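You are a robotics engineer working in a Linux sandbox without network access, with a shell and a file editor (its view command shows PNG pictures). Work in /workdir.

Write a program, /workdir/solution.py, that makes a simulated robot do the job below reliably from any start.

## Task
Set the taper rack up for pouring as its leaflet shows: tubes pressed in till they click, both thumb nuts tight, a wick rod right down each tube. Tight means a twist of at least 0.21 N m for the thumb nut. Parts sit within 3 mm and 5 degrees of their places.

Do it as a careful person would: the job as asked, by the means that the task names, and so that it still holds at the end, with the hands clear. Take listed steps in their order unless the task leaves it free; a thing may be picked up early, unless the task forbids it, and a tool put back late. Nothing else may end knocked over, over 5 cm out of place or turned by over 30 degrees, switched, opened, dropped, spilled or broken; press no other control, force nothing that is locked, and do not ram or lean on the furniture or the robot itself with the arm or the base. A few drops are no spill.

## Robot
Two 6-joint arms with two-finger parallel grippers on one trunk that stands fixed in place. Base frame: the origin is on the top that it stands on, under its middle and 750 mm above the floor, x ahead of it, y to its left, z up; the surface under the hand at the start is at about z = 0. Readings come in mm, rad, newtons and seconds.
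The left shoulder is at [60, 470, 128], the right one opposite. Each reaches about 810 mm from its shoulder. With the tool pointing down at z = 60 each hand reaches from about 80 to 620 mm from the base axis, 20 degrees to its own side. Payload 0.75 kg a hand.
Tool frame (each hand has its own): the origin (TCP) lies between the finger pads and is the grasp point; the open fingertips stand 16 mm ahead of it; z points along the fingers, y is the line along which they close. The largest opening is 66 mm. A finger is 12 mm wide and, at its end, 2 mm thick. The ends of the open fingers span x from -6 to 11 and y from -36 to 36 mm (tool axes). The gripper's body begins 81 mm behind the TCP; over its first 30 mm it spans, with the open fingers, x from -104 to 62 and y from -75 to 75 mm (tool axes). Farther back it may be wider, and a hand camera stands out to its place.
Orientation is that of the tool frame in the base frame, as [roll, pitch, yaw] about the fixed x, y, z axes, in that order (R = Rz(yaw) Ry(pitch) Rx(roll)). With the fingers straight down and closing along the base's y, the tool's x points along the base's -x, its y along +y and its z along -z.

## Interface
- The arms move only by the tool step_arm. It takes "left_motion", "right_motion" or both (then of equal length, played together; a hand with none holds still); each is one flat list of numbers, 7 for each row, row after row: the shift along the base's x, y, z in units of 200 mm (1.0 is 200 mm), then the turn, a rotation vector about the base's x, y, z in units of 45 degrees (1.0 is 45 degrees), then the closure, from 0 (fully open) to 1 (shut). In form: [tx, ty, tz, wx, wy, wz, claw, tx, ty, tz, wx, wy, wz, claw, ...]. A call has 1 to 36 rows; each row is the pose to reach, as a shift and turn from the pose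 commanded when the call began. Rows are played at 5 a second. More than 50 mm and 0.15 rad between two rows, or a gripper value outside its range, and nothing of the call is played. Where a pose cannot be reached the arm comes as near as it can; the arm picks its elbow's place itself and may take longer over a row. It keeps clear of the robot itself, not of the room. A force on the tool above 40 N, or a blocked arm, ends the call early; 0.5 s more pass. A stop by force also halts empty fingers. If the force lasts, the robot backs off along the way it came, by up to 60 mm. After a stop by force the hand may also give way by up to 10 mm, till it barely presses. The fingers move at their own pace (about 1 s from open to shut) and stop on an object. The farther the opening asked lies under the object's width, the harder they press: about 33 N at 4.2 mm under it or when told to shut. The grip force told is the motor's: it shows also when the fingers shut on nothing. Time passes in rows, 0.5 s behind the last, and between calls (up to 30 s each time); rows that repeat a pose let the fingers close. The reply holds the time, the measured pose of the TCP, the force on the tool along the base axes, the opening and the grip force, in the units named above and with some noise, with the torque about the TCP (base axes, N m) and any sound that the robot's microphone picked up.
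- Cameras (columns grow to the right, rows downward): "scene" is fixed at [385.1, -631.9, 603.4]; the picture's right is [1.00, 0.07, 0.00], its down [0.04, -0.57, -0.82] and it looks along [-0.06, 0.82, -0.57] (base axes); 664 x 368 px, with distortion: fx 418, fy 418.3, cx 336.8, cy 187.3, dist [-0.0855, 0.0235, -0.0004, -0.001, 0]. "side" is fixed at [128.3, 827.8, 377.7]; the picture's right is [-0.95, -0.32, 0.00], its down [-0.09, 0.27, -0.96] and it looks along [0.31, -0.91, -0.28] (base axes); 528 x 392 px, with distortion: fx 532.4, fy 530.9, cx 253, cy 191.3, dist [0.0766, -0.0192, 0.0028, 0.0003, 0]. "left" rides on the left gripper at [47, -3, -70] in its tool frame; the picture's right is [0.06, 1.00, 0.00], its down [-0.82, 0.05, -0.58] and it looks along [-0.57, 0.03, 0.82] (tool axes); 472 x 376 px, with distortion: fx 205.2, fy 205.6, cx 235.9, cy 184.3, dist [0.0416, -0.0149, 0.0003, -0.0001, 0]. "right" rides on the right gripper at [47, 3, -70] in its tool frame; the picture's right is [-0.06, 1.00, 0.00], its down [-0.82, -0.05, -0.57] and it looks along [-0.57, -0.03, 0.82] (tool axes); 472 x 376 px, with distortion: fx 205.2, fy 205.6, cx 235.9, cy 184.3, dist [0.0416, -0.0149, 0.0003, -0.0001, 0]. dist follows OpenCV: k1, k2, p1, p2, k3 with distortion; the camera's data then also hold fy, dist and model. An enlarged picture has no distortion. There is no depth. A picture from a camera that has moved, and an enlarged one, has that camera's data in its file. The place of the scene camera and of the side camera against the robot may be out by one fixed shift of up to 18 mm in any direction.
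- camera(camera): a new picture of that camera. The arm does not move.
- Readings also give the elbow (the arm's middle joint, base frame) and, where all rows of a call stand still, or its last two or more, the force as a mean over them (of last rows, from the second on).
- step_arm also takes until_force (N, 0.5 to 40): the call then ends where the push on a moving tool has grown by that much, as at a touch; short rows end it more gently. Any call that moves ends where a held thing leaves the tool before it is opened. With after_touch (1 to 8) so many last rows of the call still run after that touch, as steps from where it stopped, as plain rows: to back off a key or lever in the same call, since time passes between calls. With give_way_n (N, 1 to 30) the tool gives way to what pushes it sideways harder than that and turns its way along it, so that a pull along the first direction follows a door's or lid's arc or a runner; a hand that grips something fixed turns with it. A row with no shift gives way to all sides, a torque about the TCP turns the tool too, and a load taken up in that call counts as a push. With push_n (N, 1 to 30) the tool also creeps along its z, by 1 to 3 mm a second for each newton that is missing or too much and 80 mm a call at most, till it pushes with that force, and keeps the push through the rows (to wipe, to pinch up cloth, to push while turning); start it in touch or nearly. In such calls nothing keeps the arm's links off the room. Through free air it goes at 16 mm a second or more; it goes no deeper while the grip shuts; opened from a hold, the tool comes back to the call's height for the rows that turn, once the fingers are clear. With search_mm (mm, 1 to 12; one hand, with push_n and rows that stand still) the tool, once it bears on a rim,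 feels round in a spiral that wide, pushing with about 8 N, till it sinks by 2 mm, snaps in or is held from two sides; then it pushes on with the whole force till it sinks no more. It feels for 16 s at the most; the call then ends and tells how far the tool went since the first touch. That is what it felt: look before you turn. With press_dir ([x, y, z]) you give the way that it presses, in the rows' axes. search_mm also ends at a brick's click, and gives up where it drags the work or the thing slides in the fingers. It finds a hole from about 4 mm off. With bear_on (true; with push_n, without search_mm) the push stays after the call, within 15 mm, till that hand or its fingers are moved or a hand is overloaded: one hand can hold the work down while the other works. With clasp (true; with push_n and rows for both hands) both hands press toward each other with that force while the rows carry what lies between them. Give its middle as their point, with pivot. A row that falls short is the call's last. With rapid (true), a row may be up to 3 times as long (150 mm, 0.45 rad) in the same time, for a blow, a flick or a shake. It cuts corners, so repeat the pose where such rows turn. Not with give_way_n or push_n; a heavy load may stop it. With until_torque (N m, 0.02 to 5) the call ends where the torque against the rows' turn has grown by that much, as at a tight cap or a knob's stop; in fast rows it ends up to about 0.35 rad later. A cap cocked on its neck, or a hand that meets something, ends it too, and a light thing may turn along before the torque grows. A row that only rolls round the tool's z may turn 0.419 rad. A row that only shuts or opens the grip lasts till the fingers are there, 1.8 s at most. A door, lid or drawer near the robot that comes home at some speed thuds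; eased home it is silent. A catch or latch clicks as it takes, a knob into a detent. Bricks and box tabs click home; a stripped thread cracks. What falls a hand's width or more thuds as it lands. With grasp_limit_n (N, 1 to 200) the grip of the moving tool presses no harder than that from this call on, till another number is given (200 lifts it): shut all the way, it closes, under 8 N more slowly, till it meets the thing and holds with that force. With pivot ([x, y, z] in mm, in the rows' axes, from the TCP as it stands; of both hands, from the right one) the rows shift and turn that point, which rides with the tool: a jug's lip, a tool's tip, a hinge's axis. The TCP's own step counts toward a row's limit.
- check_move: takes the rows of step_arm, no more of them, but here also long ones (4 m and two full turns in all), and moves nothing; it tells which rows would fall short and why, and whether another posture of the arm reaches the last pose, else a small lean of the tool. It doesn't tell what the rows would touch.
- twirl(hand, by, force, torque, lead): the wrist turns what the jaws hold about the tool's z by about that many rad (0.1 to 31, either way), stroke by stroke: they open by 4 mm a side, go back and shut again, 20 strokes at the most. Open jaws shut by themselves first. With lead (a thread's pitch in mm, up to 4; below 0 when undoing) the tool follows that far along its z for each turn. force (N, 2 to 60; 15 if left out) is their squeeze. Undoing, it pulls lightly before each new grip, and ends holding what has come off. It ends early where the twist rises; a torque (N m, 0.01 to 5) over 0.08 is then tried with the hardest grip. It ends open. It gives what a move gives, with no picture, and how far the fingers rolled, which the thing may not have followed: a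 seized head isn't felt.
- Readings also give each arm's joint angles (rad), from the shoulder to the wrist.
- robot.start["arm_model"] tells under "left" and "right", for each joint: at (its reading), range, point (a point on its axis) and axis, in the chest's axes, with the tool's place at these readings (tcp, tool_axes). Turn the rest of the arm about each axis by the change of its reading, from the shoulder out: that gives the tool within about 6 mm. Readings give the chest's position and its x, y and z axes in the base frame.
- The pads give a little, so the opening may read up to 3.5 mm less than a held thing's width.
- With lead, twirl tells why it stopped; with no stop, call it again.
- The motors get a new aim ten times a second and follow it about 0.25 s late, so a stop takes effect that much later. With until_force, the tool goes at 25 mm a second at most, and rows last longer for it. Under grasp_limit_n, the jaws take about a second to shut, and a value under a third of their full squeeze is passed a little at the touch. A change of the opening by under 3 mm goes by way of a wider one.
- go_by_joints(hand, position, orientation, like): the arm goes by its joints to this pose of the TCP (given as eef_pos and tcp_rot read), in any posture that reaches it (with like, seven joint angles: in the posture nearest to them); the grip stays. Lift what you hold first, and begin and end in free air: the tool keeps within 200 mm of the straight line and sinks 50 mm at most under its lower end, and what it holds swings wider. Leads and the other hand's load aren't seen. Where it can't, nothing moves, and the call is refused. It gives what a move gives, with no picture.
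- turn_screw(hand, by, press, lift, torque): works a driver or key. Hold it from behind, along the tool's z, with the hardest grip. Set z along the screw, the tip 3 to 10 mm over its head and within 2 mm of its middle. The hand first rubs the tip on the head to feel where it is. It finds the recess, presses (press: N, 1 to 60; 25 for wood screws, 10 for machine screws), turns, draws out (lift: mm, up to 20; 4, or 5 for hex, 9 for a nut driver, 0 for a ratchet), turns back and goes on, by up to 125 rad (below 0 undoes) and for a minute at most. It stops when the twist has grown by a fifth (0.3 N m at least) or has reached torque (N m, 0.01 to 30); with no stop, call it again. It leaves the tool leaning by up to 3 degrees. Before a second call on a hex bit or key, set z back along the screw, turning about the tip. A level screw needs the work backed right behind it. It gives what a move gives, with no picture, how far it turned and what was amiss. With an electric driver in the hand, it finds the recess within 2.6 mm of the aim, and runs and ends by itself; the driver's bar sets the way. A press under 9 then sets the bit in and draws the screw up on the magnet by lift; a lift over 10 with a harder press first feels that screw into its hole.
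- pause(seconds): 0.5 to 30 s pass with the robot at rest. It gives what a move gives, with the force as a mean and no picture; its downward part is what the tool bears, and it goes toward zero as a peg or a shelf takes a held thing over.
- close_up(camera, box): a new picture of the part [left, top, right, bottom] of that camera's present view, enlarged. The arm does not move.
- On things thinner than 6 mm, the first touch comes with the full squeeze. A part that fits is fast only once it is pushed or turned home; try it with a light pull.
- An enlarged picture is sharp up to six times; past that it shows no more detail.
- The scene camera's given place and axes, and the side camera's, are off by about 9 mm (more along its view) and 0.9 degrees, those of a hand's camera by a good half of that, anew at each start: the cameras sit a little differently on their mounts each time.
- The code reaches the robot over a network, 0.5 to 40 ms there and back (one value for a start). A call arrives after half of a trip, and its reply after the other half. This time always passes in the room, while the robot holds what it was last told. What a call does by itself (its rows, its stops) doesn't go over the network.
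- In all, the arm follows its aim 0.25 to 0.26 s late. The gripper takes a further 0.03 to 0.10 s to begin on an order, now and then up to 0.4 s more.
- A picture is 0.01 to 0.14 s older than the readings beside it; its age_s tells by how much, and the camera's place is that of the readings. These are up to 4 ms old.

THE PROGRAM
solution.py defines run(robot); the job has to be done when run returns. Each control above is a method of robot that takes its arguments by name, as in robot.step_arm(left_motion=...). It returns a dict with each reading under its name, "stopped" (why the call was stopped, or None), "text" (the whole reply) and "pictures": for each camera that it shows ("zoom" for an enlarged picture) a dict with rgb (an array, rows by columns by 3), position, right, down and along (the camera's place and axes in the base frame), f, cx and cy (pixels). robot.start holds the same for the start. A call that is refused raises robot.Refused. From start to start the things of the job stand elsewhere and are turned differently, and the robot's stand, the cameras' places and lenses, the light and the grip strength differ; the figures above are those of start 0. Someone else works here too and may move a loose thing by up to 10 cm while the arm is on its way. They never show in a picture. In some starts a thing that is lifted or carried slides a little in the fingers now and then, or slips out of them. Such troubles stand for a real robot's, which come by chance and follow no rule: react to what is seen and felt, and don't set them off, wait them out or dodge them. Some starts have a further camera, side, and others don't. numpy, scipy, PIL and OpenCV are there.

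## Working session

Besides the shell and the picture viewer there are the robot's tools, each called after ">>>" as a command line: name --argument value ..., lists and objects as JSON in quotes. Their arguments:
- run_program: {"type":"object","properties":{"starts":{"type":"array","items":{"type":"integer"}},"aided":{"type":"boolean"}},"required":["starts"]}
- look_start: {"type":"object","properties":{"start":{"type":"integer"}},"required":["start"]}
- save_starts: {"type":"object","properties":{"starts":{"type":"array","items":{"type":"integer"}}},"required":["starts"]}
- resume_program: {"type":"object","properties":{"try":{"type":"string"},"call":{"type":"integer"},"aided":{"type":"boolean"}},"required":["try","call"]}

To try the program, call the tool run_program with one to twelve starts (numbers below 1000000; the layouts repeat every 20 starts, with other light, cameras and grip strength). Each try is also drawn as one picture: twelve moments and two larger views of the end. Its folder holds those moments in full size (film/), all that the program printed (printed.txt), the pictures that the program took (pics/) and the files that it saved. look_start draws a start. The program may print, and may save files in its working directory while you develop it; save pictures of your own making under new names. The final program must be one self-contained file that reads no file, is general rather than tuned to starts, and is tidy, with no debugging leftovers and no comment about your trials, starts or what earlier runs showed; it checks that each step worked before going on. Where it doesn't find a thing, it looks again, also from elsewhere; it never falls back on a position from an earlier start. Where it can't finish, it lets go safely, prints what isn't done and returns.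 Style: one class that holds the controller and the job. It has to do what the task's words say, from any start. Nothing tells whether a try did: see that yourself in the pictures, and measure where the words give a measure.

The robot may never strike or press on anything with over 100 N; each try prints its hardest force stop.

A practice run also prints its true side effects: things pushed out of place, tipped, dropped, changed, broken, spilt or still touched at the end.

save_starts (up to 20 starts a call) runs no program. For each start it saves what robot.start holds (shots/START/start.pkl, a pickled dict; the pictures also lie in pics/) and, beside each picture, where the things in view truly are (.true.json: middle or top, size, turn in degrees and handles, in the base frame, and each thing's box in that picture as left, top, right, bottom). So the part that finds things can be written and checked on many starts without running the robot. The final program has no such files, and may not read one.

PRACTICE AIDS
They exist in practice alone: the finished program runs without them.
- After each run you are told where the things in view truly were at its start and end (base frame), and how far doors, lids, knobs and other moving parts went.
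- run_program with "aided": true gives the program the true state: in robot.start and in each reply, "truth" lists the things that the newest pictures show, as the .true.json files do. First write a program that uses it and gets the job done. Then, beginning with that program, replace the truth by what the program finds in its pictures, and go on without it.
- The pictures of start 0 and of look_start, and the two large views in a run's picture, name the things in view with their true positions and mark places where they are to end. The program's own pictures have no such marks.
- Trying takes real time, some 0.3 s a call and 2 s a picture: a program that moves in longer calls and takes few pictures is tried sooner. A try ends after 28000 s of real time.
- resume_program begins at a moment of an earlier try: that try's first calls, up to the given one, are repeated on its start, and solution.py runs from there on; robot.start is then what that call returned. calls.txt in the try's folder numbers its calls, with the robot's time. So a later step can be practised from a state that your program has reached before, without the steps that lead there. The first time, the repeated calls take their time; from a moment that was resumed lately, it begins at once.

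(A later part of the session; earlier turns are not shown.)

```bash
cd /workdir; ls; wc -l src/*; cat build.sh; cat src/1geo.py src/2vis.py
```

```text
E_rack.pkl
E_rods.pkl
E_trough.pkl
E_tubes.pkl
__pycache__
base0.py
build.sh
ck.py
ck_data.py
dev.py
e1.py
f2.py
fing.pkl
geo.py
k2.py
kin.py
last.py
lay.py
lib.py
m3.py
meas.py
mont.py
old
pics
reach.py
runs
shots
show.py
solution.py
src
start0
summ.py
t1.py
t2.py
vis.py
x_a.py
x_settle.py
x_tube.py
  167 src/1geo.py
  222 src/2vis.py
  115 src/3shapes.py
   41 src/4find.py
  352 src/5job.py
  121 src/6steps.py
   60 src/7more.py
   55 src/8dev.py
 1133 total
#!/bin/bash
# usage: build.sh [experiment.py]
cd /workdir
if [ -n "$1" ]; then cat src/[1-7]*.py src/8dev.py "$@" > solution.py; else cat src/[1-7]*.py src/9run.py > solution.py; fi
python3 -m py_compile solution.py && wc -l solution.py
"""Sets up the taper rack: tubes, pouring trough, thumb nuts and wick rods, by hand camera and touch."""
from types import SimpleNamespace

import cv2
import numpy as np
from scipy.spatial.transform import Rotation

UP = np.array([0.0, 0.0, 1.0])
DEG = np.pi / 180


# Rigid poses are 4 x 4 matrices in mm; a twist is a rotation vector followed by a shift.

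def turn(vector):
    return cv2.Rodrigues(np.array(vector, float))[0]


def turn_of(matrix):
    return Rotation.from_matrix(matrix).as_rotvec()


def pose(place=(0, 0, 0), axes=np.eye(3)):
    out = np.eye(4)
    out[:3, :3], out[:3, 3] = axes, place
    return out


def pose_of(place, axes):
    """A pose from a place and three rounded axis directions."""
    return pose(place, turn(turn_of(np.array(axes, float).T)))


def flat(x, y, yaw=0.0, z=0.0):
    return pose((x, y, z), turn(UP * yaw))


def inv(a):
    return pose(-a[:3, :3].T @ a[:3, 3], a[:3, :3].T)


def carry(a, points):
    return np.asarray(points, float) @ a[:3, :3].T + a[:3, 3]


def twisted(twist):
    return pose(twist[3:], turn(twist[:3]))


def twist_of(a):
    return np.r_[turn_of(a[:3, :3]), a[:3, 3]]


def apart(a, b):
    """The turn and shift, in base axes, that bring pose a to pose b."""
    return np.r_[turn_of(b[:3, :3] @ a[:3, :3].T), b[:3, 3] - a[:3, 3]]


def nudged(a, twist):
    return pose(a[:3, 3] + twist[3:], turn(twist[:3]) @ a[:3, :3])


def raised(a, height):
    return pose(UP * height) @ a


def adjoint(a):
    out = np.kron(np.eye(2), a[:3, :3])
    out[3:, :3] = np.cross(a[:3, 3], a[:3, :3].T).T
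    return out


def spread(angles, shifts):
    """Covariance of a twist from standard deviations in degrees and mm."""
    return np.diag(np.r_[np.ones(3) * angles * DEG, np.ones(3) * shifts] ** 2)


def unit(v):
    return v / (np.linalg.norm(v, axis=-1, keepdims=True) + 1e-12)


def wrap(angle, period=2 * np.pi):
    return (angle + period / 2) % period - period / 2


def heading(v):
    return np.arctan2(v[1], v[0])


def tool_axes(azimuth, tilt=0.0):
    """Fingers down, leaning by tilt toward the azimuth, closing along a level line."""
    return turn(UP * azimuth) @ turn([0, -tilt, 0]) @ np.diag([-1.0, 1.0, -1.0])


# The arm: its joints, and how the true joint angles differ from the read ones.

JOINTS = [0, 1, 3, 4, 5, 6]
FLAW_SPREAD = np.array([0.4, 1.2, 2.0, 2.5, 2.5, 1.5, 0.7, 2.0, 1.5, 1.5]) * DEG


def arm_of(start, hand):
    model, chest = start['arm_model'][hand], pose_of(start['chest position'], start['chest axes'])
    points = carry(chest, model['point'])[JOINTS]
    return SimpleNamespace(hand=hand, rest=np.array(model['at'])[JOINTS], limits=np.array(model['range'])[JOINTS],
                           points=points, shoulder=points[1], tool=chest @ pose_of(model['tcp'], model['tool_axes']),
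                           axes=unit(np.array(model['axis'])[JOINTS] @ chest[:3, :3].T))


def forward(arm, angles):
    """The tool's pose and, in columns, the turn and shift that each joint gives it."""
    link, axes, points = np.eye(4), [], []
    for point, axis, change in zip(arm.points, arm.axes, angles - arm.rest):
        axes.append(link[:3, :3] @ axis)
        points.append(carry(link, point))
        swing = turn(axis * change)
        link = link @ pose(point - swing @ point, swing)
    tool = link @ arm.tool
    return tool, np.c_[axes, np.cross(axes, tool[:3, 3] - points)].T


def flaw_effects(jacobian):
    """Joint errors per flaw: an offset for each joint, and a sag under the arm's weight for four."""
    return np.c_[np.eye(6), np.diag(jacobian[5] / 500)[:, 1:5]]


def dead_band(jacobian):
    """How far friction leaves each joint behind its command; the shoulder's grows with the arm's overhang."""
    return np.array([2.2, 0.032 * abs(jacobian[5, 1]), 6.5, 3.3, 3.5, 1.0]) * 1e-3


def solve(arm, goal, angles):
    """Joint angles for a tool pose, and by how much they miss it."""
    scale = np.array([200, 200, 200, 1, 1, 1])
    for _ in range(40):
        tool, jacobian = forward(arm, angles)
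        miss, jacobian = apart(tool, goal) * scale, jacobian * scale[:, None]
        step = np.linalg.solve(jacobian.T @ jacobian + 50 * np.eye(6), jacobian.T @ miss)
        if np.abs(step).max() < 2e-5:
            break
        angles = np.clip(angles + step * min(1, 0.4 / np.abs(step).max()), *(arm.limits + (0.1, -0.1)).T)
    return angles, np.abs(miss).max()


def stretch(arm, goal):
    """Distance from the shoulder to the wrist for a tool pose."""
    return np.linalg.norm(goal[:3, 3] - 200 * goal[:3, 2] - arm.shoulder)


def bearing(arm, point):
    return heading(point - arm.shoulder)


def leaned(arm, goal, point=(0, 0, 0), most=585):
    """The pose, leaning toward the shoulder about a point of the tool as far as the arm's length requires."""
    pivot = pose(carry(goal, point))
    axis = turn(UP * bearing(arm, pivot[:3, 3])) @ (0, -1, 0)
    for angle in np.arange(0, 60) * DEG:
        there = pivot @ pose(axes=turn(axis * angle)) @ inv(pivot) @ goal
        if stretch(arm, there) < most:
            break
    return there


def posture(arm, goal):
    """Elbow-up joint angles for a tool pose, and by how much they miss it."""
    toward, sense = bearing(arm, goal[:3, 3] - 200 * goal[:3, 2]), np.sign(arm.axes[0, 2])
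    roll = wrap(heading(goal[:3, 1]) - np.pi / 2 - toward)
    return solve(arm, goal, np.array([toward * sense, 0.2, 1.4, 0, 1.4, -roll * sense]))


# A shape is a list of edges that show in pictures and a list of solids that hide edges.

def line(a, b, step=6.0):
    a, b = np.array(a, float), np.array(b, float)
    count = max(2, int(np.linalg.norm(b - a) / step))
    return 'fixed', a + np.outer((np.arange(count) + 0.5) / count, b - a), np.tile(unit(b - a), (count, 1))


def ring(x, y, z, radius, count=24):
    angle = np.arange(count) * 2 * np.pi / count
    cos, sin = np.cos(angle), np.sin(angle)
    return 'fixed', np.c_[x + radius * cos, y + radius * sin, z + 0 * cos], np.c_[-sin, cos, 0 * cos]


def flanks(x, y, low, high, radius, step=5.0):
    count = max(2, int((high - low) / step))
    return 'flanks', np.array([x, y]), radius, low + (high - low) * (np.arange(count) + 0.5) / count


def frame(half_x, half_y, z, step=6.0):
    corners = [(half_x, half_y, z), (-half_x, half_y, z), (-half_x, -half_y, z), (half_x, -half_y, z)]
    return [line(corners[i - 1], corners[i], step) for i in range(4)]


def slab(half_x, half_y, low, high, step=6.0):
    uprights = [line((i * half_x, j * half_y, low), (i * half_x, j * half_y, high), step)
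                for i in (-1, 1) for j in (-1, 1)]
    return frame(half_x, half_y, low, step) + frame(half_x, half_y, high, step) + uprights


def box(low, high):
    return 'box', np.array(low, float), np.array(high, float)


def drum(x, y, low, high, radius):
    return 'drum', np.array([x, y, low], float), np.array([radius, radius, high], float)


def edge_points(edges, eye):
    """Points and tangents of the edges as they lie for a camera at eye, and the edge of each."""
    points, tangents = [], []
    for edge in edges:
        if edge[0] == 'fixed':
            points.append(edge[1])
            tangents.append(edge[2])
            continue
        _, middle, radius, heights = edge
        toward = eye[:2] - middle
        half = np.arccos(min(1.0, radius / (np.linalg.norm(toward) + 1e-9)))
        angle = np.repeat(heading(toward) + np.array([half, -half]), len(heights))
        points.append(np.c_[middle + radius * np.c_[np.cos(angle), np.sin(angle)], np.tile(heights, 2)])
        tangents.append(np.outer(np.repeat([1, -1], len(heights)), UP))
    return np.vstack(points), np.vstack(tangents), np.repeat(np.arange(len(points)), [len(p) for p in points])


def hidden(points, eye, solids, grow=-0.4):
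    """Which points lie behind one of the solids, seen from eye."""
    ray, out = eye - points, np.zeros(len(points), bool)
    with np.errstate(all='ignore'):
        for kind, low, high in solids:
            one, two = (low - grow - points) / ray, (high + grow - points) / ray
            enter, leave = np.minimum(one, two), np.maximum(one, two)
            if kind == 'drum':
                off, run = points[:, :2] - low[:2], ray[:, :2]
                a, b = (run * run).sum(1), (off * run).sum(1)
                root = np.sqrt(b * b - a * ((off * off).sum(1) - (high[0] + grow) ** 2))
                enter[:, :2], leave[:, :2] = ((-b - root) / a)[:, None], ((root - b) / a)[:, None]
            enter, leave = enter.max(1), leave.min(1)
            out |= (enter < leave) & (leave > 0) & (enter < 1)
    return out


# A shot is one picture with its lens data and the mask of the fingers.

def pixels(shot, points):
    depth = np.maximum(points[..., 2], 1.0)
    x, y = points[..., 0] / depth, points[..., 1] / depth
    if 'dist' in shot:
        k1, k2, p1, p2 = (float(k) for k in shot['dist'][:4])
        square = np.minimum(x * x + y * y, 2.5)
        gain = 1 + square * (k1 + square * k2)
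        x, y = (x * gain + 2 * p1 * x * y + p2 * (square + 2 * x * x),
                y * gain + 2 * p2 * x * y + p1 * (square + 2 * y * y))
    return np.stack([shot['f'] * x + shot['cx'], shot.get('fy', shot['f']) * y + shot['cy']], -1)


def rays(shot, spots):
    lens = np.array([[shot['f'], 0, shot['cx']], [0, shot.get('fy', shot['f']), shot['cy']], [0, 0, 1]])
    ideal = cv2.undistortPoints(np.array(spots, float).reshape(-1, 1, 2), lens, shot.get('dist'))[:, 0]
    return np.c_[ideal, np.ones(len(ideal))]


def in_view(shot, points, margin=4):
    spots = pixels(shot, points)
    height, width = shot['mask'].shape
    inside = (points[:, 2] > 10) & (spots > margin).all(1) & (spots < (width - 1 - margin, height - 1 - margin)).all(1)
    inside[inside] = ~shot['mask'][spots[inside, 1].astype(int), spots[inside, 0].astype(int)]
    return inside


def normals_of(shot, points, tangents):
    return unit(pixels(shot, points + 0.1 * tangents) - pixels(shot, points))[:, ::-1] * (1, -1)


def visible_edges(shape, seen, blockers=()):
    """Edge points, tangents and edge numbers of a shape at pose seen (camera axes) that nothing hides."""
    eye = inv(seen)[:3, 3]
    points, tangents, number = edge_points(shape[0], eye)
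    keep = ~hidden(points, eye, shape[1])
    for solids, where, grow in blockers:
        keep &= ~hidden(carry(inv(where) @ seen, points), inv(where)[:3, 3], solids, grow)
    return points[keep], tangents[keep], number[keep]


def nearest_edges(shot, spots, normals, reach):
    """Offset along each normal to the likeliest picture edge, and that edge's contrast."""
    steps = np.arange(-np.ceil(reach) - 1, np.ceil(reach) + 1.1, 0.5)
    along = normals[:, ::-1] * (1, -1)
    profile = 0
    for side in (-1.2, 0, 1.2):
        at = ((spots + side * along)[:, None] + steps[None, :, None] * normals[:, None]).astype(np.float32)
        profile = profile + cv2.remap(shot['image'], at, None, cv2.INTER_CUBIC, borderMode=cv2.BORDER_REPLICATE) / 3
    slope = np.linalg.norm(profile[:, 2:] - profile[:, :-2], axis=2)
    contrast = slope[:, 1:-1] / (profile[:, 2:-2].mean(2) + 40)
    steps = steps[2:-2]
    peak = (slope[:, 1:-1] >= slope[:, 2:]) & (slope[:, 1:-1] > slope[:, :-2])
    best = (peak * contrast / (contrast + 0.1) * np.exp(-(steps / reach) ** 2)).argmax(1)
    row = np.arange(len(spots))
    a, b, c = (slope[row, best + k] for k in range(3))
    offset = steps[best] + np.clip(0.25 * (a - c) / np.minimum(a - 2 * b + c, -1e-6), -0.5, 0.5)
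    return offset, (contrast * peak)[row, best]


def edge_field(shot, blur):
    """Strength of picture edges in eight directions, blurred, with a border of zeros."""
    if 'field' not in shot:
        image = cv2.GaussianBlur(np.log(shot['image'] + 20), (0, 0), 0.7)
        dx, dy = cv2.Sobel(image, -1, 1, 0) / 8, cv2.Sobel(image, -1, 0, 1) / 8
        xx, xy, yy = (dx * dx).sum(2), (dx * dy).sum(2), (dy * dy).sum(2)
        across = [np.sqrt(np.abs(xx * np.cos(a) ** 2 + xy * np.sin(2 * a) + yy * np.sin(a) ** 2), dtype=np.float32)
                  for a in np.arange(8) * np.pi / 8]
        layers = np.maximum(np.stack([across[k] - across[k - 4] for k in range(8)], -1), 0)
        shot['field'] = {0: layers / (layers + 0.04) * ~shot['mask'][..., None]}
    if blur not in shot['field']:
        soft = cv2.GaussianBlur(shot['field'][0], (0, 0), blur) * np.sqrt(blur)
        shot['field'][blur] = np.pad(soft, ((1, 1), (1, 1), (0, 0)))
    return shot['field'][blur]


def search(shape, seen, cov, shot, blockers, rng, count=1500):
    """Annealed particle search round the expected pose; returns a few good, distinct poses."""
    points, tangents, _ = visible_edges(shape, seen, blockers)
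    keep = carry(seen, points)[:, 2] > 20
    keep[keep] = (np.abs(pixels(shot, carry(seen, points[keep])) - (shot['cx'], shot['cy'])) < 320).all(1)
    if keep.sum() < 10:
        return [seen]
    keep = rng.permutation(np.nonzero(keep)[0])[:160]
    points, tangents = points[keep], tangents[keep]
    normals = normals_of(shot, carry(seen, points), tangents @ seen[:3, :3].T)
    layer = np.round(heading(normals.T) * 8 / np.pi).astype(int) % 8
    root, last = np.linalg.cholesky(cov), np.array(shot['mask'].shape[::-1]) + 1

    def merit(draws, blur):
        twists = draws @ root.T
        axes = (seen[:3, :3] @ Rotation.from_rotvec(twists[:, :3]).as_matrix()).astype(np.float32)
        moved = points.astype(np.float32) @ axes.transpose(0, 2, 1)
        moved += carry(seen, twists[:, 3:]).astype(np.float32)[:, None]
        at = np.clip((pixels(shot, moved) + 1.5).astype(int), 0, last)
        return edge_field(shot, blur)[at[..., 1], at[..., 0], layer].mean(1) - 0.002 * (draws ** 2).sum(1)

    draws = rng.normal(size=(3 * count, 6))
    for blur in (5, 5, 3, 3, 2, 2, 1, 1):
        elite = draws[np.argsort(-merit(draws, blur))[:count // 15]]
        one, two, three = (elite[rng.integers(len(elite), size=count)] for _ in range(3))
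        draws = np.vstack([elite, one + rng.uniform(0, 0.6, (count, 1)) * (two - three)
                           + rng.normal(size=(count, 6)) * 0.01 * blur])
    found = []
    for draw in draws[np.argsort(-merit(draws, 1))[:count // 10]]:
        there = seen @ twisted(root @ draw)
        spots = pixels(shot, carry(there, points))
        if len(found) < 4 and all(np.linalg.norm(spots - other, axis=1).mean() > 2 for _, other in found):
            found.append((there, spots))
    return [there for there, _ in found]


def refine(shape, seen, prior, cov, shots, blockers=(), reaches=(4, 2.5, 1.5, 1.5)):
    """Fits a shape's edges to the shots. Returns its pose, the share of edges found and their information."""
    stiffness, share, information = np.linalg.inv(cov), 0.0, np.zeros((6, 6))
    for reach in reaches:
        points, tangents, _ = visible_edges(shape, seen, blockers)
        matches, total = [], 0
        for shot in shots:
            keep = np.nonzero(in_view(shot, carry(seen, points)))[0]
            if len(keep) == 0:
                continue
            there, slack = carry(seen, points[keep]), np.sqrt(shot['zoom'])
            spots, normals = pixels(shot, there), normals_of(shot, there, tangents[keep] @ seen[:3, :3].T)
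            offset, contrast = nearest_edges(shot, spots, normals, reach * slack)
            good = contrast > 0.02
            total += len(keep)
            matches.append((shot, points[keep][good], (spots + offset[:, None] * normals)[good],
                            normals[good] / slack, contrast[good] / (contrast[good] + 0.04)))
        if sum(len(match[1]) for match in matches) < 12:
            return seen, 0.0, np.zeros((6, 6))
        for _ in range(3):
            rows, misses = [], []
            for shot, own, goal, normals, _ in matches:
                there = carry(seen, own)
                spots = pixels(shot, there)
                slope = np.stack([((pixels(shot, there + 0.01 * axis) - spots) * normals).sum(1) * 100
                                  for axis in seen[:3, :3].T], 1)
                rows.append(np.c_[np.cross(own, slope), slope])
                misses.append(((goal - spots) * normals).sum(1))
            rows, misses = np.vstack(rows), np.concatenate(misses)
            weight = np.concatenate([match[4] for match in matches]) / (1 + (misses / (0.45 * reach)) ** 2) ** 2
            information = (rows.T * weight) @ rows
            pull = (rows.T * weight) @ misses - stiffness @ twist_of(inv(prior) @ seen)
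            seen = seen @ twisted(np.linalg.solve(information + stiffness, pull))
        share = np.exp(-(misses / 0.8) ** 2).sum() / total
    return seen, share, information
```

```bash
cd /workdir; cat src/3shapes.py src/4find.py
```

```text
# The parts, each in its own frame: z up, from the table for things that stand, from the top for tubes and rods.

HOLES, POSTS, SLOTS = (-60, -20, 20, 60), (-115, 115), ((-28, -28), (-28, 28), (28, 28), (28, -28))
BASE_TOP, SHOULDER_TOP, TUBE_TOP, STUD_TOP = 20.0, 98.0, 105.2, 118.0
TUBE_LENGTH, ROD_LENGTH, NUT_HEIGHT = 96.0, 126.0, 16.0


def finger_shape(gap):
    edges = []
    for side in (-1, 1):
        outer, near, far = np.array([[8.28, gap / 2 + 1.61, 16], [8.28, gap / 2, 16], [-1.65, gap / 2, 16]])
        corners = np.array([outer + (7.8, 18, -40), outer, near, far, far + (-23.7, 6.6, -65)]) * (1, side, 1)
        edges += [line(corners[0], corners[1], 2), line(corners[2], corners[3], 1.5), line(corners[3], corners[4], 2.5)]
    return edges, []


def finger_mask(shot, mount, gap):
    hull = np.array([[8.3, 1.6, 16], [8.3, 0, 16], [-1.7, 0, 16], [-27, 7, -55], [18, 26, -35], [24, 40, -45],
                     [10, 70, -70], [-27, 50, -80], [-27, 7, -80]]) + (0, gap / 2, 0)
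    mask, lens = np.zeros(shot['rgb'].shape[:2], np.uint8), {key: shot[key] for key in ('f', 'cx', 'cy')}
    for side in (-1, 1):
        corners = carry(inv(mount), hull * (1, side, 1))
        corners[:, 2] = np.maximum(corners[:, 2], 5)
        cv2.fillConvexPoly(mask, cv2.convexHull(np.round(pixels(lens, corners)).astype(np.int32)), 1)
    return cv2.dilate(mask, np.ones((7, 7))) > 0


def rack_shape():
    edges = frame(135, 30, 2) + frame(134.8, 29.9, 19.6) + [ring(x, 0, 19.85, 8.05) for x in HOLES]
    solids = [box((-134.3, -29.3, 2), (134.3, 29.3, 19.6))]
    for x in POSTS:
        edges += [flanks(x, 0, 24, 96, 7.9), ring(x, 0, 19.9, 7.9, 16), ring(x, 0, 97.8, 7.9),
                  flanks(x, 0, 100, 116, 3.9, 3), ring(x, 0, STUD_TOP, 2.9, 12)]
        solids += [drum(x, 0, BASE_TOP, 97.8, 7.9), drum(x, 0, SHOULDER_TOP, 116.5, 3.9)]
    return edges, solids


def trough_shape():
    def rim(half_x, half_y, z):
        return ([line((i * half_x, -20, z), (i * half_x, 20, z)) for i in (-1, 1)]
                + [line((-72, j * half_y, z), (72, j * half_y, z)) for j in (-1, 1)])

    edges = frame(130, 24.8, 0) + rim(78.7, 24.8, 19.6) + rim(76.3, 22.35, 19.6) + rim(76.3, 22.35, 7.6)
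    edges += rim(78.7, 24.8, 7.6)[:2] + [ring(x, 0, 7.6, 12) for x in HOLES] + [ring(x, 0, 7.6, 4.8) for x in POSTS]
    solids = [box((-130, -24.8, 0), (130, 24.8, 7.6))]
    for i in (-1, 1):
        edges += [line((i * 130, -24.8, 7.6), (i * 130, 24.8, 7.6))]
        edges += [line((i * 130, j * 24.8, 7.6), (i * 80, j * 24.8, 7.6)) for j in (-1, 1)]
        solids += [box((-78.7, i * 23.6 - 1.25, 0), (78.7, i * 23.6 + 1.25, 19.6)),
                   box((i * 77.5 - 1.25, -24.8, 0), (i * 77.5 + 1.25, 24.8, 19.6))]
    return edges, solids


def block_shape(height):
    return slab(50, 50, 0, height, 4), [box((-50, -50, 0), (50, 50, height))]


def tube_shape():
    edges = [flanks(0, 0, -84, -2, 10.95, 4), ring(0, 0, 0, 8.5), ring(0, 0, -0.5, 10.8), ring(0, 0, -85, 10.9)]
    return edges, [drum(0, 0, -85, 0, 10.95)]


def rod_shape():
    edges = [flanks(0, 0, -16, -2, 5.9, 1.5), ring(0, 0, 0, 4.5), ring(0, 0, -1.7, 5.9), ring(0, 0, -17.6, 5.9),
             flanks(0, 0, -30, -19, 1.5, 3), flanks(0, 0, -92, -50, 1.5, 4)]
    return edges, [drum(0, 0, -17.6, -1.7, 5.9), drum(0, 0, -48, -31, 7), drum(0, 0, -126, -18, 1.5)]


def nut_shape():
    edges = [ring(0, 0, 16, 13.4, 36), ring(0, 0, 16, 4.4), ring(0, 0, 4.35, 13.9, 36), flanks(0, 0, 5, 15, 13.9, 2)]
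    return edges, [drum(0, 0, 4.35, 15.3, 13.8)]


def stud_shape():
    return [flanks(0, 0, 107, 116, 3.9, 1.2), ring(0, 0, STUD_TOP, 2.9, 20)], [drum(0, 0, 106, 116.3, 3.8)]


def joined(shape, part, place, with_edges=True):
    """A shape with a part added at a place."""
    place = np.array(place, float)
    edges = [(edge[0], edge[1] + place, edge[2]) if edge[0] == 'fixed'
             else (edge[0], edge[1] + place[:2], edge[2], edge[3] + place[2]) for edge in part[0] if with_edges]
    solids = [(kind, low + place, high + (place if kind == 'box' else UP * place)) for kind, low, high in part[1]]
    return shape[0] + edges, shape[1] + solids


def surface(solids):
    """Points on the solids, dense enough to test the hand against."""
    points = []
    for kind, low, high in solids:
        if kind == 'drum':
            points += [ring(*low[:2], z, high[0], 12)[1] for z in np.arange(high[2], low[2], -12)]
        else:
            x, y = np.meshgrid(*(np.linspace(a, b, int((b - a) / 8) + 2) for a, b in zip(low[:2], high[:2])))
            points.append(np.c_[x.ravel(), y.ravel(), np.full(x.size, high[2])])
    return np.vstack(points)


def clearance(tool, gap, points):
    """Least distance from the gripper at this pose to the points; below zero where one lies inside it."""
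    x, y, z = carry(inv(tool), points).T
    back, y = 16 - z, np.abs(y)
    finger = [np.maximum(x - 9 - 0.2 * back, -0.94 * (x + 3 + 0.37 * back)),
              np.maximum(0.9 * (y - gap / 2 - 2 - 0.5 * back), gap / 2 - y), np.maximum(-back, back - 97)]
    body = [np.abs(x + 21) - 83, y - 75, z + 81]
    camera = [np.abs(x - 52) - 22, y - 25, z + 56]
    sides = np.array([finger, body, camera])
    return (np.linalg.norm(np.maximum(sides, 0), axis=1) + np.minimum(sides.max(1), 0)).min()


def footprint_gap(thing, where, points):
    """Level distance from a thing's outline to each point."""
    return np.linalg.norm(np.maximum(np.abs(carry(inv(where), points)[:, :2]) - thing.size[:2], 0), axis=1)


# First sight of a thing: a patch of its colour and size in a top view of the table.

def likeness(name, red, green, blue):
    """How much colours, relative to the table's, look like the thing's."""
    light = (red + green + blue) / 3 + 0.02
    reddish = np.clip((red - green) / light * 4 - 1.4, 0, 1)
    if name == 'trough':
        return reddish
    if name == 'rack':
        return np.clip((0.65 - light) * 5, 0, 1) * np.clip(2 - (red - blue) / light * 6, 0, 1)
    if name == 'nut':
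        glare = (light / cv2.medianBlur((light * 100).clip(1, 255).astype(np.uint8), 21) * 100 - 1.05) * 6
        return np.clip(np.maximum((green - blue) / light * 5 - 0.4, glare), 0, 1)
    return np.clip((red - blue) / light * 6 - 0.6, 0, 1) * (1 - reddish)


def sightings(shot, camera, thing):
    """Likely places of a thing in a shot, as (score, x, y, yaw)."""
    cell, (half_x, half_y, height) = 4, thing.size
    x, y = np.meshgrid(np.arange(20, 560, cell), np.arange(-400, 540, cell))
    points = carry(inv(camera), np.c_[x.ravel(), y.ravel(), np.full(x.size, height)])
    shown = in_view(shot, points, 1).reshape(x.shape)
    if shown.sum() < 200:
        return []
    top = cv2.remap(shot['image'], pixels(shot, points).reshape(*x.shape, 2).astype(np.float32), None, cv2.INTER_LINEAR)
    like = (likeness(thing.name, *(top / np.median(top[shown], 0)).transpose(2, 0, 1)) * shown).astype(np.float32)
    span = int(np.hypot(half_x + 20, half_y + 20) / cell)
    u, v = np.meshgrid(*2 * [np.arange(-span, span + 1) * cell])
    yaws, scores = np.arange(0, thing.period, 6 * DEG), []
    for yaw in yaws:
        out = np.maximum(np.abs(u * np.cos(yaw) + v * np.sin(yaw)) - half_x, np.abs(v * np.cos(yaw) - u * np.sin(yaw)) - half_y)
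        inner, outer = out < 0, (out > 5) & (out < 18)
        scores.append(cv2.filter2D(like, -1, inner / inner.sum() - outer / outer.sum(), borderType=cv2.BORDER_CONSTANT))
    best, which, found = np.max(scores, 0), np.argmax(scores, 0), []
    while best.max() > 0.2 and len(found) < 4:
        at = np.unravel_index(best.argmax(), best.shape)
        found.append((best[at], x[at], y[at], yaws[which[at]]))
        best[np.hypot(x - x[at], y - y[at]) < half_x + half_y] = 0
    return found
```

```bash
cd /workdir; cat src/5job.py
```

```text
SAFE_HEIGHT = 160.0
SURVEY = [('left', 130, 230, 0), ('left', 130, 230, 18), ('right', 130, -130, 0), ('right', 130, -130, 18)]
FURTHER_SURVEY = [('left', 300, 300, 8), ('right', 300, -200, 8), ('left', 260, 90, 10), ('left', 150, 420, 5),
                  ('right', 150, -300, 5)]


class Job:
    """Controller of both arms, and the job. A step that goes amiss raises RuntimeError."""

    def __init__(self, robot):
        self.robot, self.reading, self.sounds = robot, robot.start, []
        self.left, self.right = self.arms = [arm_of(robot.start, hand) for hand in ('left', 'right')]
        self.state, self.cov = np.zeros(20), np.diag(np.tile(FLAW_SPREAD, 2) ** 2)
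        self.rng = np.random.default_rng(0)
        for k, arm in enumerate(self.arms):
            arm.flaws, arm.lens = slice(10 * k, 10 * k + 10), robot.start['pictures'][arm.hand]
            arm.claw, arm.way, arm.load, arm.parked = 0.0, np.zeros(6), None, False
            given = pose_of(arm.lens['position'], [arm.lens[key] for key in ('right', 'down', 'along')])
            arm.mount = inv(self.read(arm)) @ given
        self.things = []
        self.rack = self.new_thing('rack', rack_shape(), (135, 30, 20), np.pi)
        self.rod_block = self.new_thing('rod block', block_shape(40), (50, 50, 40), np.pi / 2)
        self.tube_block = self.new_thing('tube block', block_shape(22), (50, 50, 22), np.pi / 2)
        self.trough = self.new_thing('trough', trough_shape(), (130, 25, 10), np.pi)
        self.nuts = [self.new_thing('nut', nut_shape(), (12, 12, 14), 0.1) for _ in POSTS]
        self.tube_block.parts = [(tube_shape(), (*slot, 107)) for slot in SLOTS]
        self.rod_block.parts = [(rod_shape(), (*slot, 134)) for slot in SLOTS]

    def new_thing(self, name, shape, size, period):
        """A thing on the table; its x, y and yaw join the arms' flaws in the Kalman filter's state."""
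        first = len(self.state)
        self.state, self.cov = np.pad(self.state, (0, 3)), np.pad(self.cov, (0, 3))
        self.things.append(SimpleNamespace(name=name, shape=shape, size=size, period=period, parts=[], pose=None,
                                           slot=slice(first, first + 3)))
        return self.things[-1]

    # Readings

    def call(self, name, **arguments):
        reply = getattr(self.robot, name)(**arguments)
        if 'left_eef_pos' in reply:
            self.reading = reply
        self.sounds += str(reply.get('heard', '')).replace(',', ' ').split()
        return reply

    def sense(self, arm, name):
        return np.array(self.reading[f'{arm.hand}_{name}'])

    def angles(self, arm):
        return self.sense(arm, 'joint angles')[JOINTS]

    def read(self, arm):
        return pose(self.sense(arm, 'eef_pos'), Rotation.from_euler('xyz', self.sense(arm, 'tcp_rot')).as_matrix())

    def error(self, arm, angles):
        """How far the tool truly lies from where it is read, as far as the pictures have shown."""
        tool, jacobian = forward(arm, angles)
        return apart(tool, forward(arm, angles + flaw_effects(jacobian) @ self.state[arm.flaws])[0])

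    def tool(self, arm):
        return nudged(self.read(arm), self.error(arm, self.angles(arm)))

    # Motion. Friction leaves each joint a dead band behind its command; arm.way tells on which side.

    def angles_for(self, arm, goal):
        rounding = apart(self.read(arm), forward(arm, self.angles(arm))[0])
        angles = posture(arm, goal)[0]
        for _ in range(3):
            angles = solve(arm, nudged(goal, rounding - self.error(arm, angles)), angles)[0]
        return angles

    def step(self, arm, twists, **options):
        """Plays turns and shifts from the commanded pose, with further rows where a step is too long."""
        path = [np.zeros(6)]
        for twist in twists:
            change = twist - path[-1]
            count = 1 + int(max(np.linalg.norm(change[:3]) / 0.145, np.linalg.norm(change[3:]) / 48))
            path += list(np.linspace(path[-1], twist, count + 1)[1:])
        rows = [np.r_[twist[3:] / 200, twist[:3] / (45 * DEG), arm.claw] for twist in path[1:37]]
        return self.call('step_arm', **{f'{arm.hand}_motion': np.ravel(rows).tolist()}, **options)

    def glide(self, arm, end, pace, **options):
        """A straight, eased move of the TCP to these joint angles, led by the joints' dead bands."""
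        start = self.angles(arm)
        first, jacobian = forward(arm, start)
        before, lead = first, arm.way * dead_band(jacobian)
        whole = apart(first, forward(arm, end)[0])
        count = int(min(30, 1 + max(np.linalg.norm(whole[3:]) / pace, np.linalg.norm(whole[:3]) / 0.085)))
        way, twists = arm.way, []
        for part in np.r_[np.arange(1, count + 1) / count, 1]:
            part = part * part * (3 - 2 * part)
            there, jacobian = forward(arm, start + part * (end - start))
            there[:3, 3] = first[:3, 3] + part * whole[3:]
            way = np.clip(way + np.linalg.lstsq(jacobian, apart(before, there), rcond=None)[0] / 0.002, -1, 1)
            twists.append(apart(first, there) + jacobian @ (way * dead_band(jacobian) - lead))
            before = there
        arm.way, arm.parked = way, False
        return self.step(arm, twists, **options)

    def travel(self, arm, goal, pace=28.0, **options):
        start, end = self.angles(arm), self.angles_for(arm, goal)
        if np.linalg.norm(end - start) > 2.6:
            self.glide(arm, (start + end) / 2, pace, **options)
        return self.glide(arm, end, pace, **options)

    def lowest(self, arm):
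        """The lowest point of the fingers or of what they hold, in tool axes."""
        return arm.load.tip if arm.load else np.array([0.0, 0.0, 16.0])

    def aloft(self, arm, goal):
        """The pose over this one at which the hand and its load pass above everything."""
        tip = self.lowest(arm)
        return leaned(arm, raised(goal, max(0, SAFE_HEIGHT - carry(goal, tip)[2])), tip)

    def rise(self, arm):
        if carry(self.tool(arm), self.lowest(arm))[2] < SAFE_HEIGHT - 15:
            self.travel(arm, self.aloft(arm, self.tool(arm)))

    def park(self, arm):
        if not arm.parked:
            self.rise(arm)
            side = np.sign(arm.shoulder[1])
            self.travel(arm, pose((290, 400 * side, 280), tool_axes(-20 * DEG * side)))
            arm.parked = True

    def fly(self, arm, goal, **options):
        """Up, across and down to a pose, with the other arm out of the way."""
        self.park(self.right if arm is self.left else self.left)
        self.rise(arm)
        via = self.aloft(arm, goal)
        reply = self.travel(arm, via)
        return self.travel(arm, goal, 16, **options) if np.abs(via - goal).max() > 1e-6 else reply

    def settle(self, arm, goal, points, tolerance=0.45):
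        """Brings points of the tool (tool axes) over their goals. Each try comes in slowly and from the side
        that the joints turn from on the way down, so that their friction acts alike every time."""
        down = np.where(self.angles_for(arm, raised(goal, -10)) > self.angles_for(arm, goal), 1, -1)
        for _ in range(8):
            here, jacobian = forward(arm, self.angles(arm))
            band = dead_band(jacobian)
            angles = self.angles_for(arm, goal) + (down - arm.way) * band
            reply = self.step(arm, [apart(here, forward(arm, angles - down * (2 * band + 0.016) * part)[0])
                                    for part in (1, 1, 0.7, 0.45, 0.25, 0.1, 0, 0)])
            arm.way = down
            if reply['stopped'] or self.sense(arm, 'ft_force')[2] > 8:
                raise RuntimeError('the hand met something in its way')
            miss = np.atleast_2d(carry(self.tool(arm), points) - carry(goal, points))
            if np.linalg.norm(miss[:, :2], axis=1).max() < tolerance and np.abs(miss[:, 2]).max() < 2:
                break
            tolerance *= 1.12

    def sink(self, arm, depth, force, pace=1.5):
        """Straight down, till the push has grown by force; tells whether it has."""
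        depths = np.linspace(0, depth, min(35, int(depth / pace) + 1) + 1)[1:]
        return bool(self.step(arm, [np.r_[np.zeros(5), -z] for z in depths], until_force=force)['stopped'])

    def jaws(self, arm, gap, **options):
        arm.claw = float(np.clip(1 - gap / 66, 0, 1))
        return self.step(arm, [np.zeros(6)] * 2, **options)

    # Seeing

    def shoot(self, arm, points=None):
        """A picture of the hand's camera; given points in the base frame, an enlarged one round them."""
        if points is None:
            picture = self.call('camera', camera=arm.hand)['pictures'][arm.hand]
        else:
            size = np.array(arm.lens['rgb'].shape[1::-1])
            spots = np.clip(pixels(arm.lens, carry(inv(self.tool(arm) @ arm.mount), points)), 0, size)
            half = size * np.clip(((np.ptp(spots, axis=0) + 24) / size).max(), 1 / 6, 0.6) / 2
            middle = np.clip((spots.min(0) + spots.max(0)) / 2, half, size - half)
            corners = np.r_[middle - half, middle + half].astype(int).tolist()
            picture = self.call('close_up', camera=arm.hand, box=corners)['pictures']['zoom']
        shot = dict(picture, image=picture['rgb'].astype(np.float32), zoom=picture['f'] / arm.lens['f'],
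                    arm=arm, read=self.read(arm), angles=self.angles(arm))
        shot['mask'] = finger_mask(shot, arm.mount, self.sense(arm, 'finger_gap'))
        return shot

    def camera(self, shot):
        return nudged(shot['read'], self.error(shot['arm'], shot['angles'])) @ shot['arm'].mount

    def fit(self, shape, expected, cov, shots, blockers=()):
        """The best fit of a shape near its expected pose in camera axes: pose, share of edges found, information."""
        starts = [expected] + search(shape, expected, cov, shots[0], blockers, self.rng)
        fits = [refine(shape, start, expected, cov, shots[:1], blockers) for start in starts]
        best = max(fits, key=lambda fit: fit[1])
        return refine(shape, best[0], expected, cov, shots, blockers) if len(shots) > 1 else best

    def calibrate(self, arm):
        """Finds how the camera sits on the hand from the outline of the open fingers."""
        tips = carry(self.tool(arm), [(8, -45, 16), (8, 45, 16), (-10, 0, -10)])
        shots = [dict(shot, mask=shot['mask'] & False) for shot in (self.shoot(arm), self.shoot(arm, tips))]
        cov = adjoint(arm.mount) @ spread(0.4, (4, 4, 8)) @ adjoint(arm.mount).T
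        seen, share, _ = self.fit(finger_shape(66), inv(arm.mount), cov, shots)
        if share > 0.7:
            arm.mount = inv(seen)
        return share > 0.7

    def where(self, thing):
        return flat(*self.state[thing.slot])

    def whole(self, thing):
        """A thing's shape with the solids of the parts that stand in it."""
        shape = thing.shape
        for part, place in thing.parts:
            shape = joined(shape, part, place, False)
        return shape

    def extent(self, thing):
        return carry(self.where(thing), surface(self.whole(thing)[1]))

    def blockers(self, shot, but=None):
        """What may hide edges in a shot: solids, their pose in camera axes, and a margin."""
        arm, to_camera = shot['arm'], inv(self.camera(shot))
        found = [(self.whole(thing)[1], to_camera @ self.where(thing), 1.0) for thing in self.things
                 if thing is not but and thing.pose is not None]
        return found + ([(arm.load.shape[1], inv(arm.mount) @ arm.load.held, 1.5)] if arm.load else [])

    def suppose(self, thing, place, doubt):
        """Starts a thing's estimate afresh."""
        self.state[thing.slot] = place
        self.cov[thing.slot, :] = self.cov[:, thing.slot] = 0
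        self.cov[thing.slot, thing.slot] = np.diag(np.square(doubt))

    def locate(self, thing, shots):
        """Fits a thing in shots from one pose, and learns its place and the arm's flaws from that."""
        arm, where = shots[0]['arm'], self.where(thing)
        camera, jacobian = self.camera(shots[0]), forward(arm, shots[0]['angles'])[1]
        from_tool = adjoint(inv(where) @ pose(shots[0]['read'][:3, 3]))
        effect = np.zeros((6, len(self.state)))
        effect[:, arm.flaws] = -from_tool @ jacobian @ flaw_effects(jacobian)
        effect[:, thing.slot] = adjoint(pose(axes=where[:3, :3].T))[:, [3, 4, 2]]
        cov = effect @ self.cov @ effect.T + from_tool @ spread(0.2, 0.7) @ from_tool.T
        expected = inv(camera) @ where
        seen, share, information = self.fit(self.whole(thing), expected, cov, shots, self.blockers(shots[0], thing))
        if share < 0.55:
            return False
        self.state = self.state + self.cov @ effect.T @ np.linalg.solve(cov, twist_of(inv(expected) @ seen))
        gain = np.linalg.solve(np.eye(6) + information @ cov, information)
        self.cov = self.cov - self.cov @ effect.T @ gain @ effect @ self.cov
        thing.pose = self.camera(shots[0]) @ seen
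        return True

    def look(self, arm, thing, focus=None):
        """Locates a thing from where the hand is; returns the shots, or None if it is not where it was."""
        self.cov[thing.slot, thing.slot] += np.diag([2, 2, 0.015]) ** 2
        shots = [self.shoot(arm), self.shoot(arm, self.extent(thing) if focus is None else focus)]
        return shots if self.locate(thing, shots) else None

    def spot(self, shape, expected, cov, shots, but=None):
        """Pose of a part in the base frame, and the share of its edges found."""
        camera = self.camera(shots[0])
        seen, share, _ = self.fit(shape, inv(camera) @ expected, cov, shots, self.blockers(shots[0], but))
        return camera @ seen, share

    def slots(self, block, shots):
        """Fits the block's kind of part in each of its slots: (share of edges found, slot, pose), best first."""
        parts, found = block.parts, []
        shape, (_, _, top) = parts[0]
        lean = 1.5 if block is self.rod_block else 0.7
        foot = adjoint(pose((0, 0, block.size[2] - top)))
        cov = foot @ spread((lean, lean, 0.01), (0.6, 0.6, 0.5)) @ foot.T
        for slot in SLOTS:
            block.parts = [(shape, (*other, top)) for other in SLOTS if other != slot]
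            where, share = self.spot(shape, block.pose @ pose((*slot, top)), cov, shots)
            found.append((share, (*slot, top), where))
        block.parts = parts
        return sorted(found, key=lambda entry: -entry[0])

    def view(self, arm, point, distance, azimuth, tilt=0.0):
        """Brings a point into the free part of the hand's picture, leaning as little as the reach allows."""
        axes, aim = tool_axes(azimuth, tilt), arm.mount[:3, 3] + distance * unit(np.array([-0.2, 0, 1]))
        goal = leaned(arm, pose(point - axes @ aim, axes), aim, 570)
        self.fly(arm, self.aloft(arm, goal))

    def view_thing(self, arm, thing):
        x, y, yaw = self.state[thing.slot]
        point = np.array([x, y, thing.size[2]])
        azimuth = bearing(arm, point)
        if thing.period > 2:
            azimuth += wrap(yaw + np.pi / 2 - azimuth, np.pi)
        self.view(arm, point, 240, azimuth)

    def nearest_arm(self, point):
        return min(self.arms, key=lambda arm: np.linalg.norm(arm.shoulder[:2] - point[:2]))

    def overview(self, hand, x, y, tilt):
        arm, axes = getattr(self, hand), tool_axes(0, tilt * DEG)
        self.rise(arm)
        self.travel(arm, leaned(arm, pose(np.array([x, y, 400]) - axes @ arm.mount[:3, 3], axes)))
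        return self.shoot(arm)

    def pick_out(self, thing, shots, arm=None):
        """Takes a close look at the likeliest sightings of a thing till one fits it."""
        others = [other for other in self.things if other is not thing and other.pose is not None]
        tried = []
        for _, x, y, yaw in sorted((seen for shot in shots for seen in sightings(shot, self.camera(shot), thing)), reverse=True):
            point = np.array([[x, y, 0]])
            if len(tried) == 3 or any(np.hypot(x - u, y - v) < 25 for u, v in tried) or any(
                    footprint_gap(other, self.where(other), point)[0] < 8 for other in others):
                continue
            tried.append((x, y))
            looker = arm or self.nearest_arm(point[0])
            self.suppose(thing, (x, y, yaw), (20, 20, 0.12))
            self.view_thing(looker, thing)
            shot, known = self.shoot(looker), (self.state.copy(), self.cov.copy())
            if self.locate(thing, [shot]):
                if not thing.parts or self.slots(thing, [shot, self.shoot(looker, self.extent(thing))])[0][0] > 0.55:
                    return True
            (self.state, self.cov), thing.pose = known, None
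        return False

    def find(self, thing, shots=(), arm=None):
        """Finds a thing in the given shots, or else in new ones from above the whole table."""
        thing.pose = None
        if self.pick_out(thing, shots, arm):
            return
        for hand, *place in SURVEY + FURTHER_SURVEY:
            self.park(self.right if hand == 'left' else self.left)
            if self.pick_out(thing, [self.overview(hand, *place)], arm):
                return
        raise RuntimeError(f'the {thing.name} is not to be seen')

    def inspect(self, arm, thing):
        """Close shots of a thing, after finding it again if it has been moved."""
        for _ in range(3):
            if thing.pose is not None:
                self.view_thing(arm, thing)
                shots = self.look(arm, thing)
                if shots:
                    return shots
            point = self.where(thing)[:3, 3]
            self.view(arm, point, 400, bearing(arm, point))
            self.find(thing, [self.shoot(arm)], arm)
        raise RuntimeError(f'the {thing.name} does not show clearly')

    def survey(self):
        shots = []
        for arm in self.arms:
            self.rise(arm)
        for hand, *place in SURVEY:
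            shots.append(self.overview(hand, *place))
            arm = shots[-1]['arm']
            if not getattr(arm, 'calibrated', False):
                arm.calibrated = self.calibrate(arm)
        self.find(self.rack, shots, self.left)
        self.find(self.tube_block, shots[:2], self.left)
        self.find(self.rod_block, shots[2:], self.right)
        for thing in [self.trough] + self.nuts:
            self.find(thing, shots)
```

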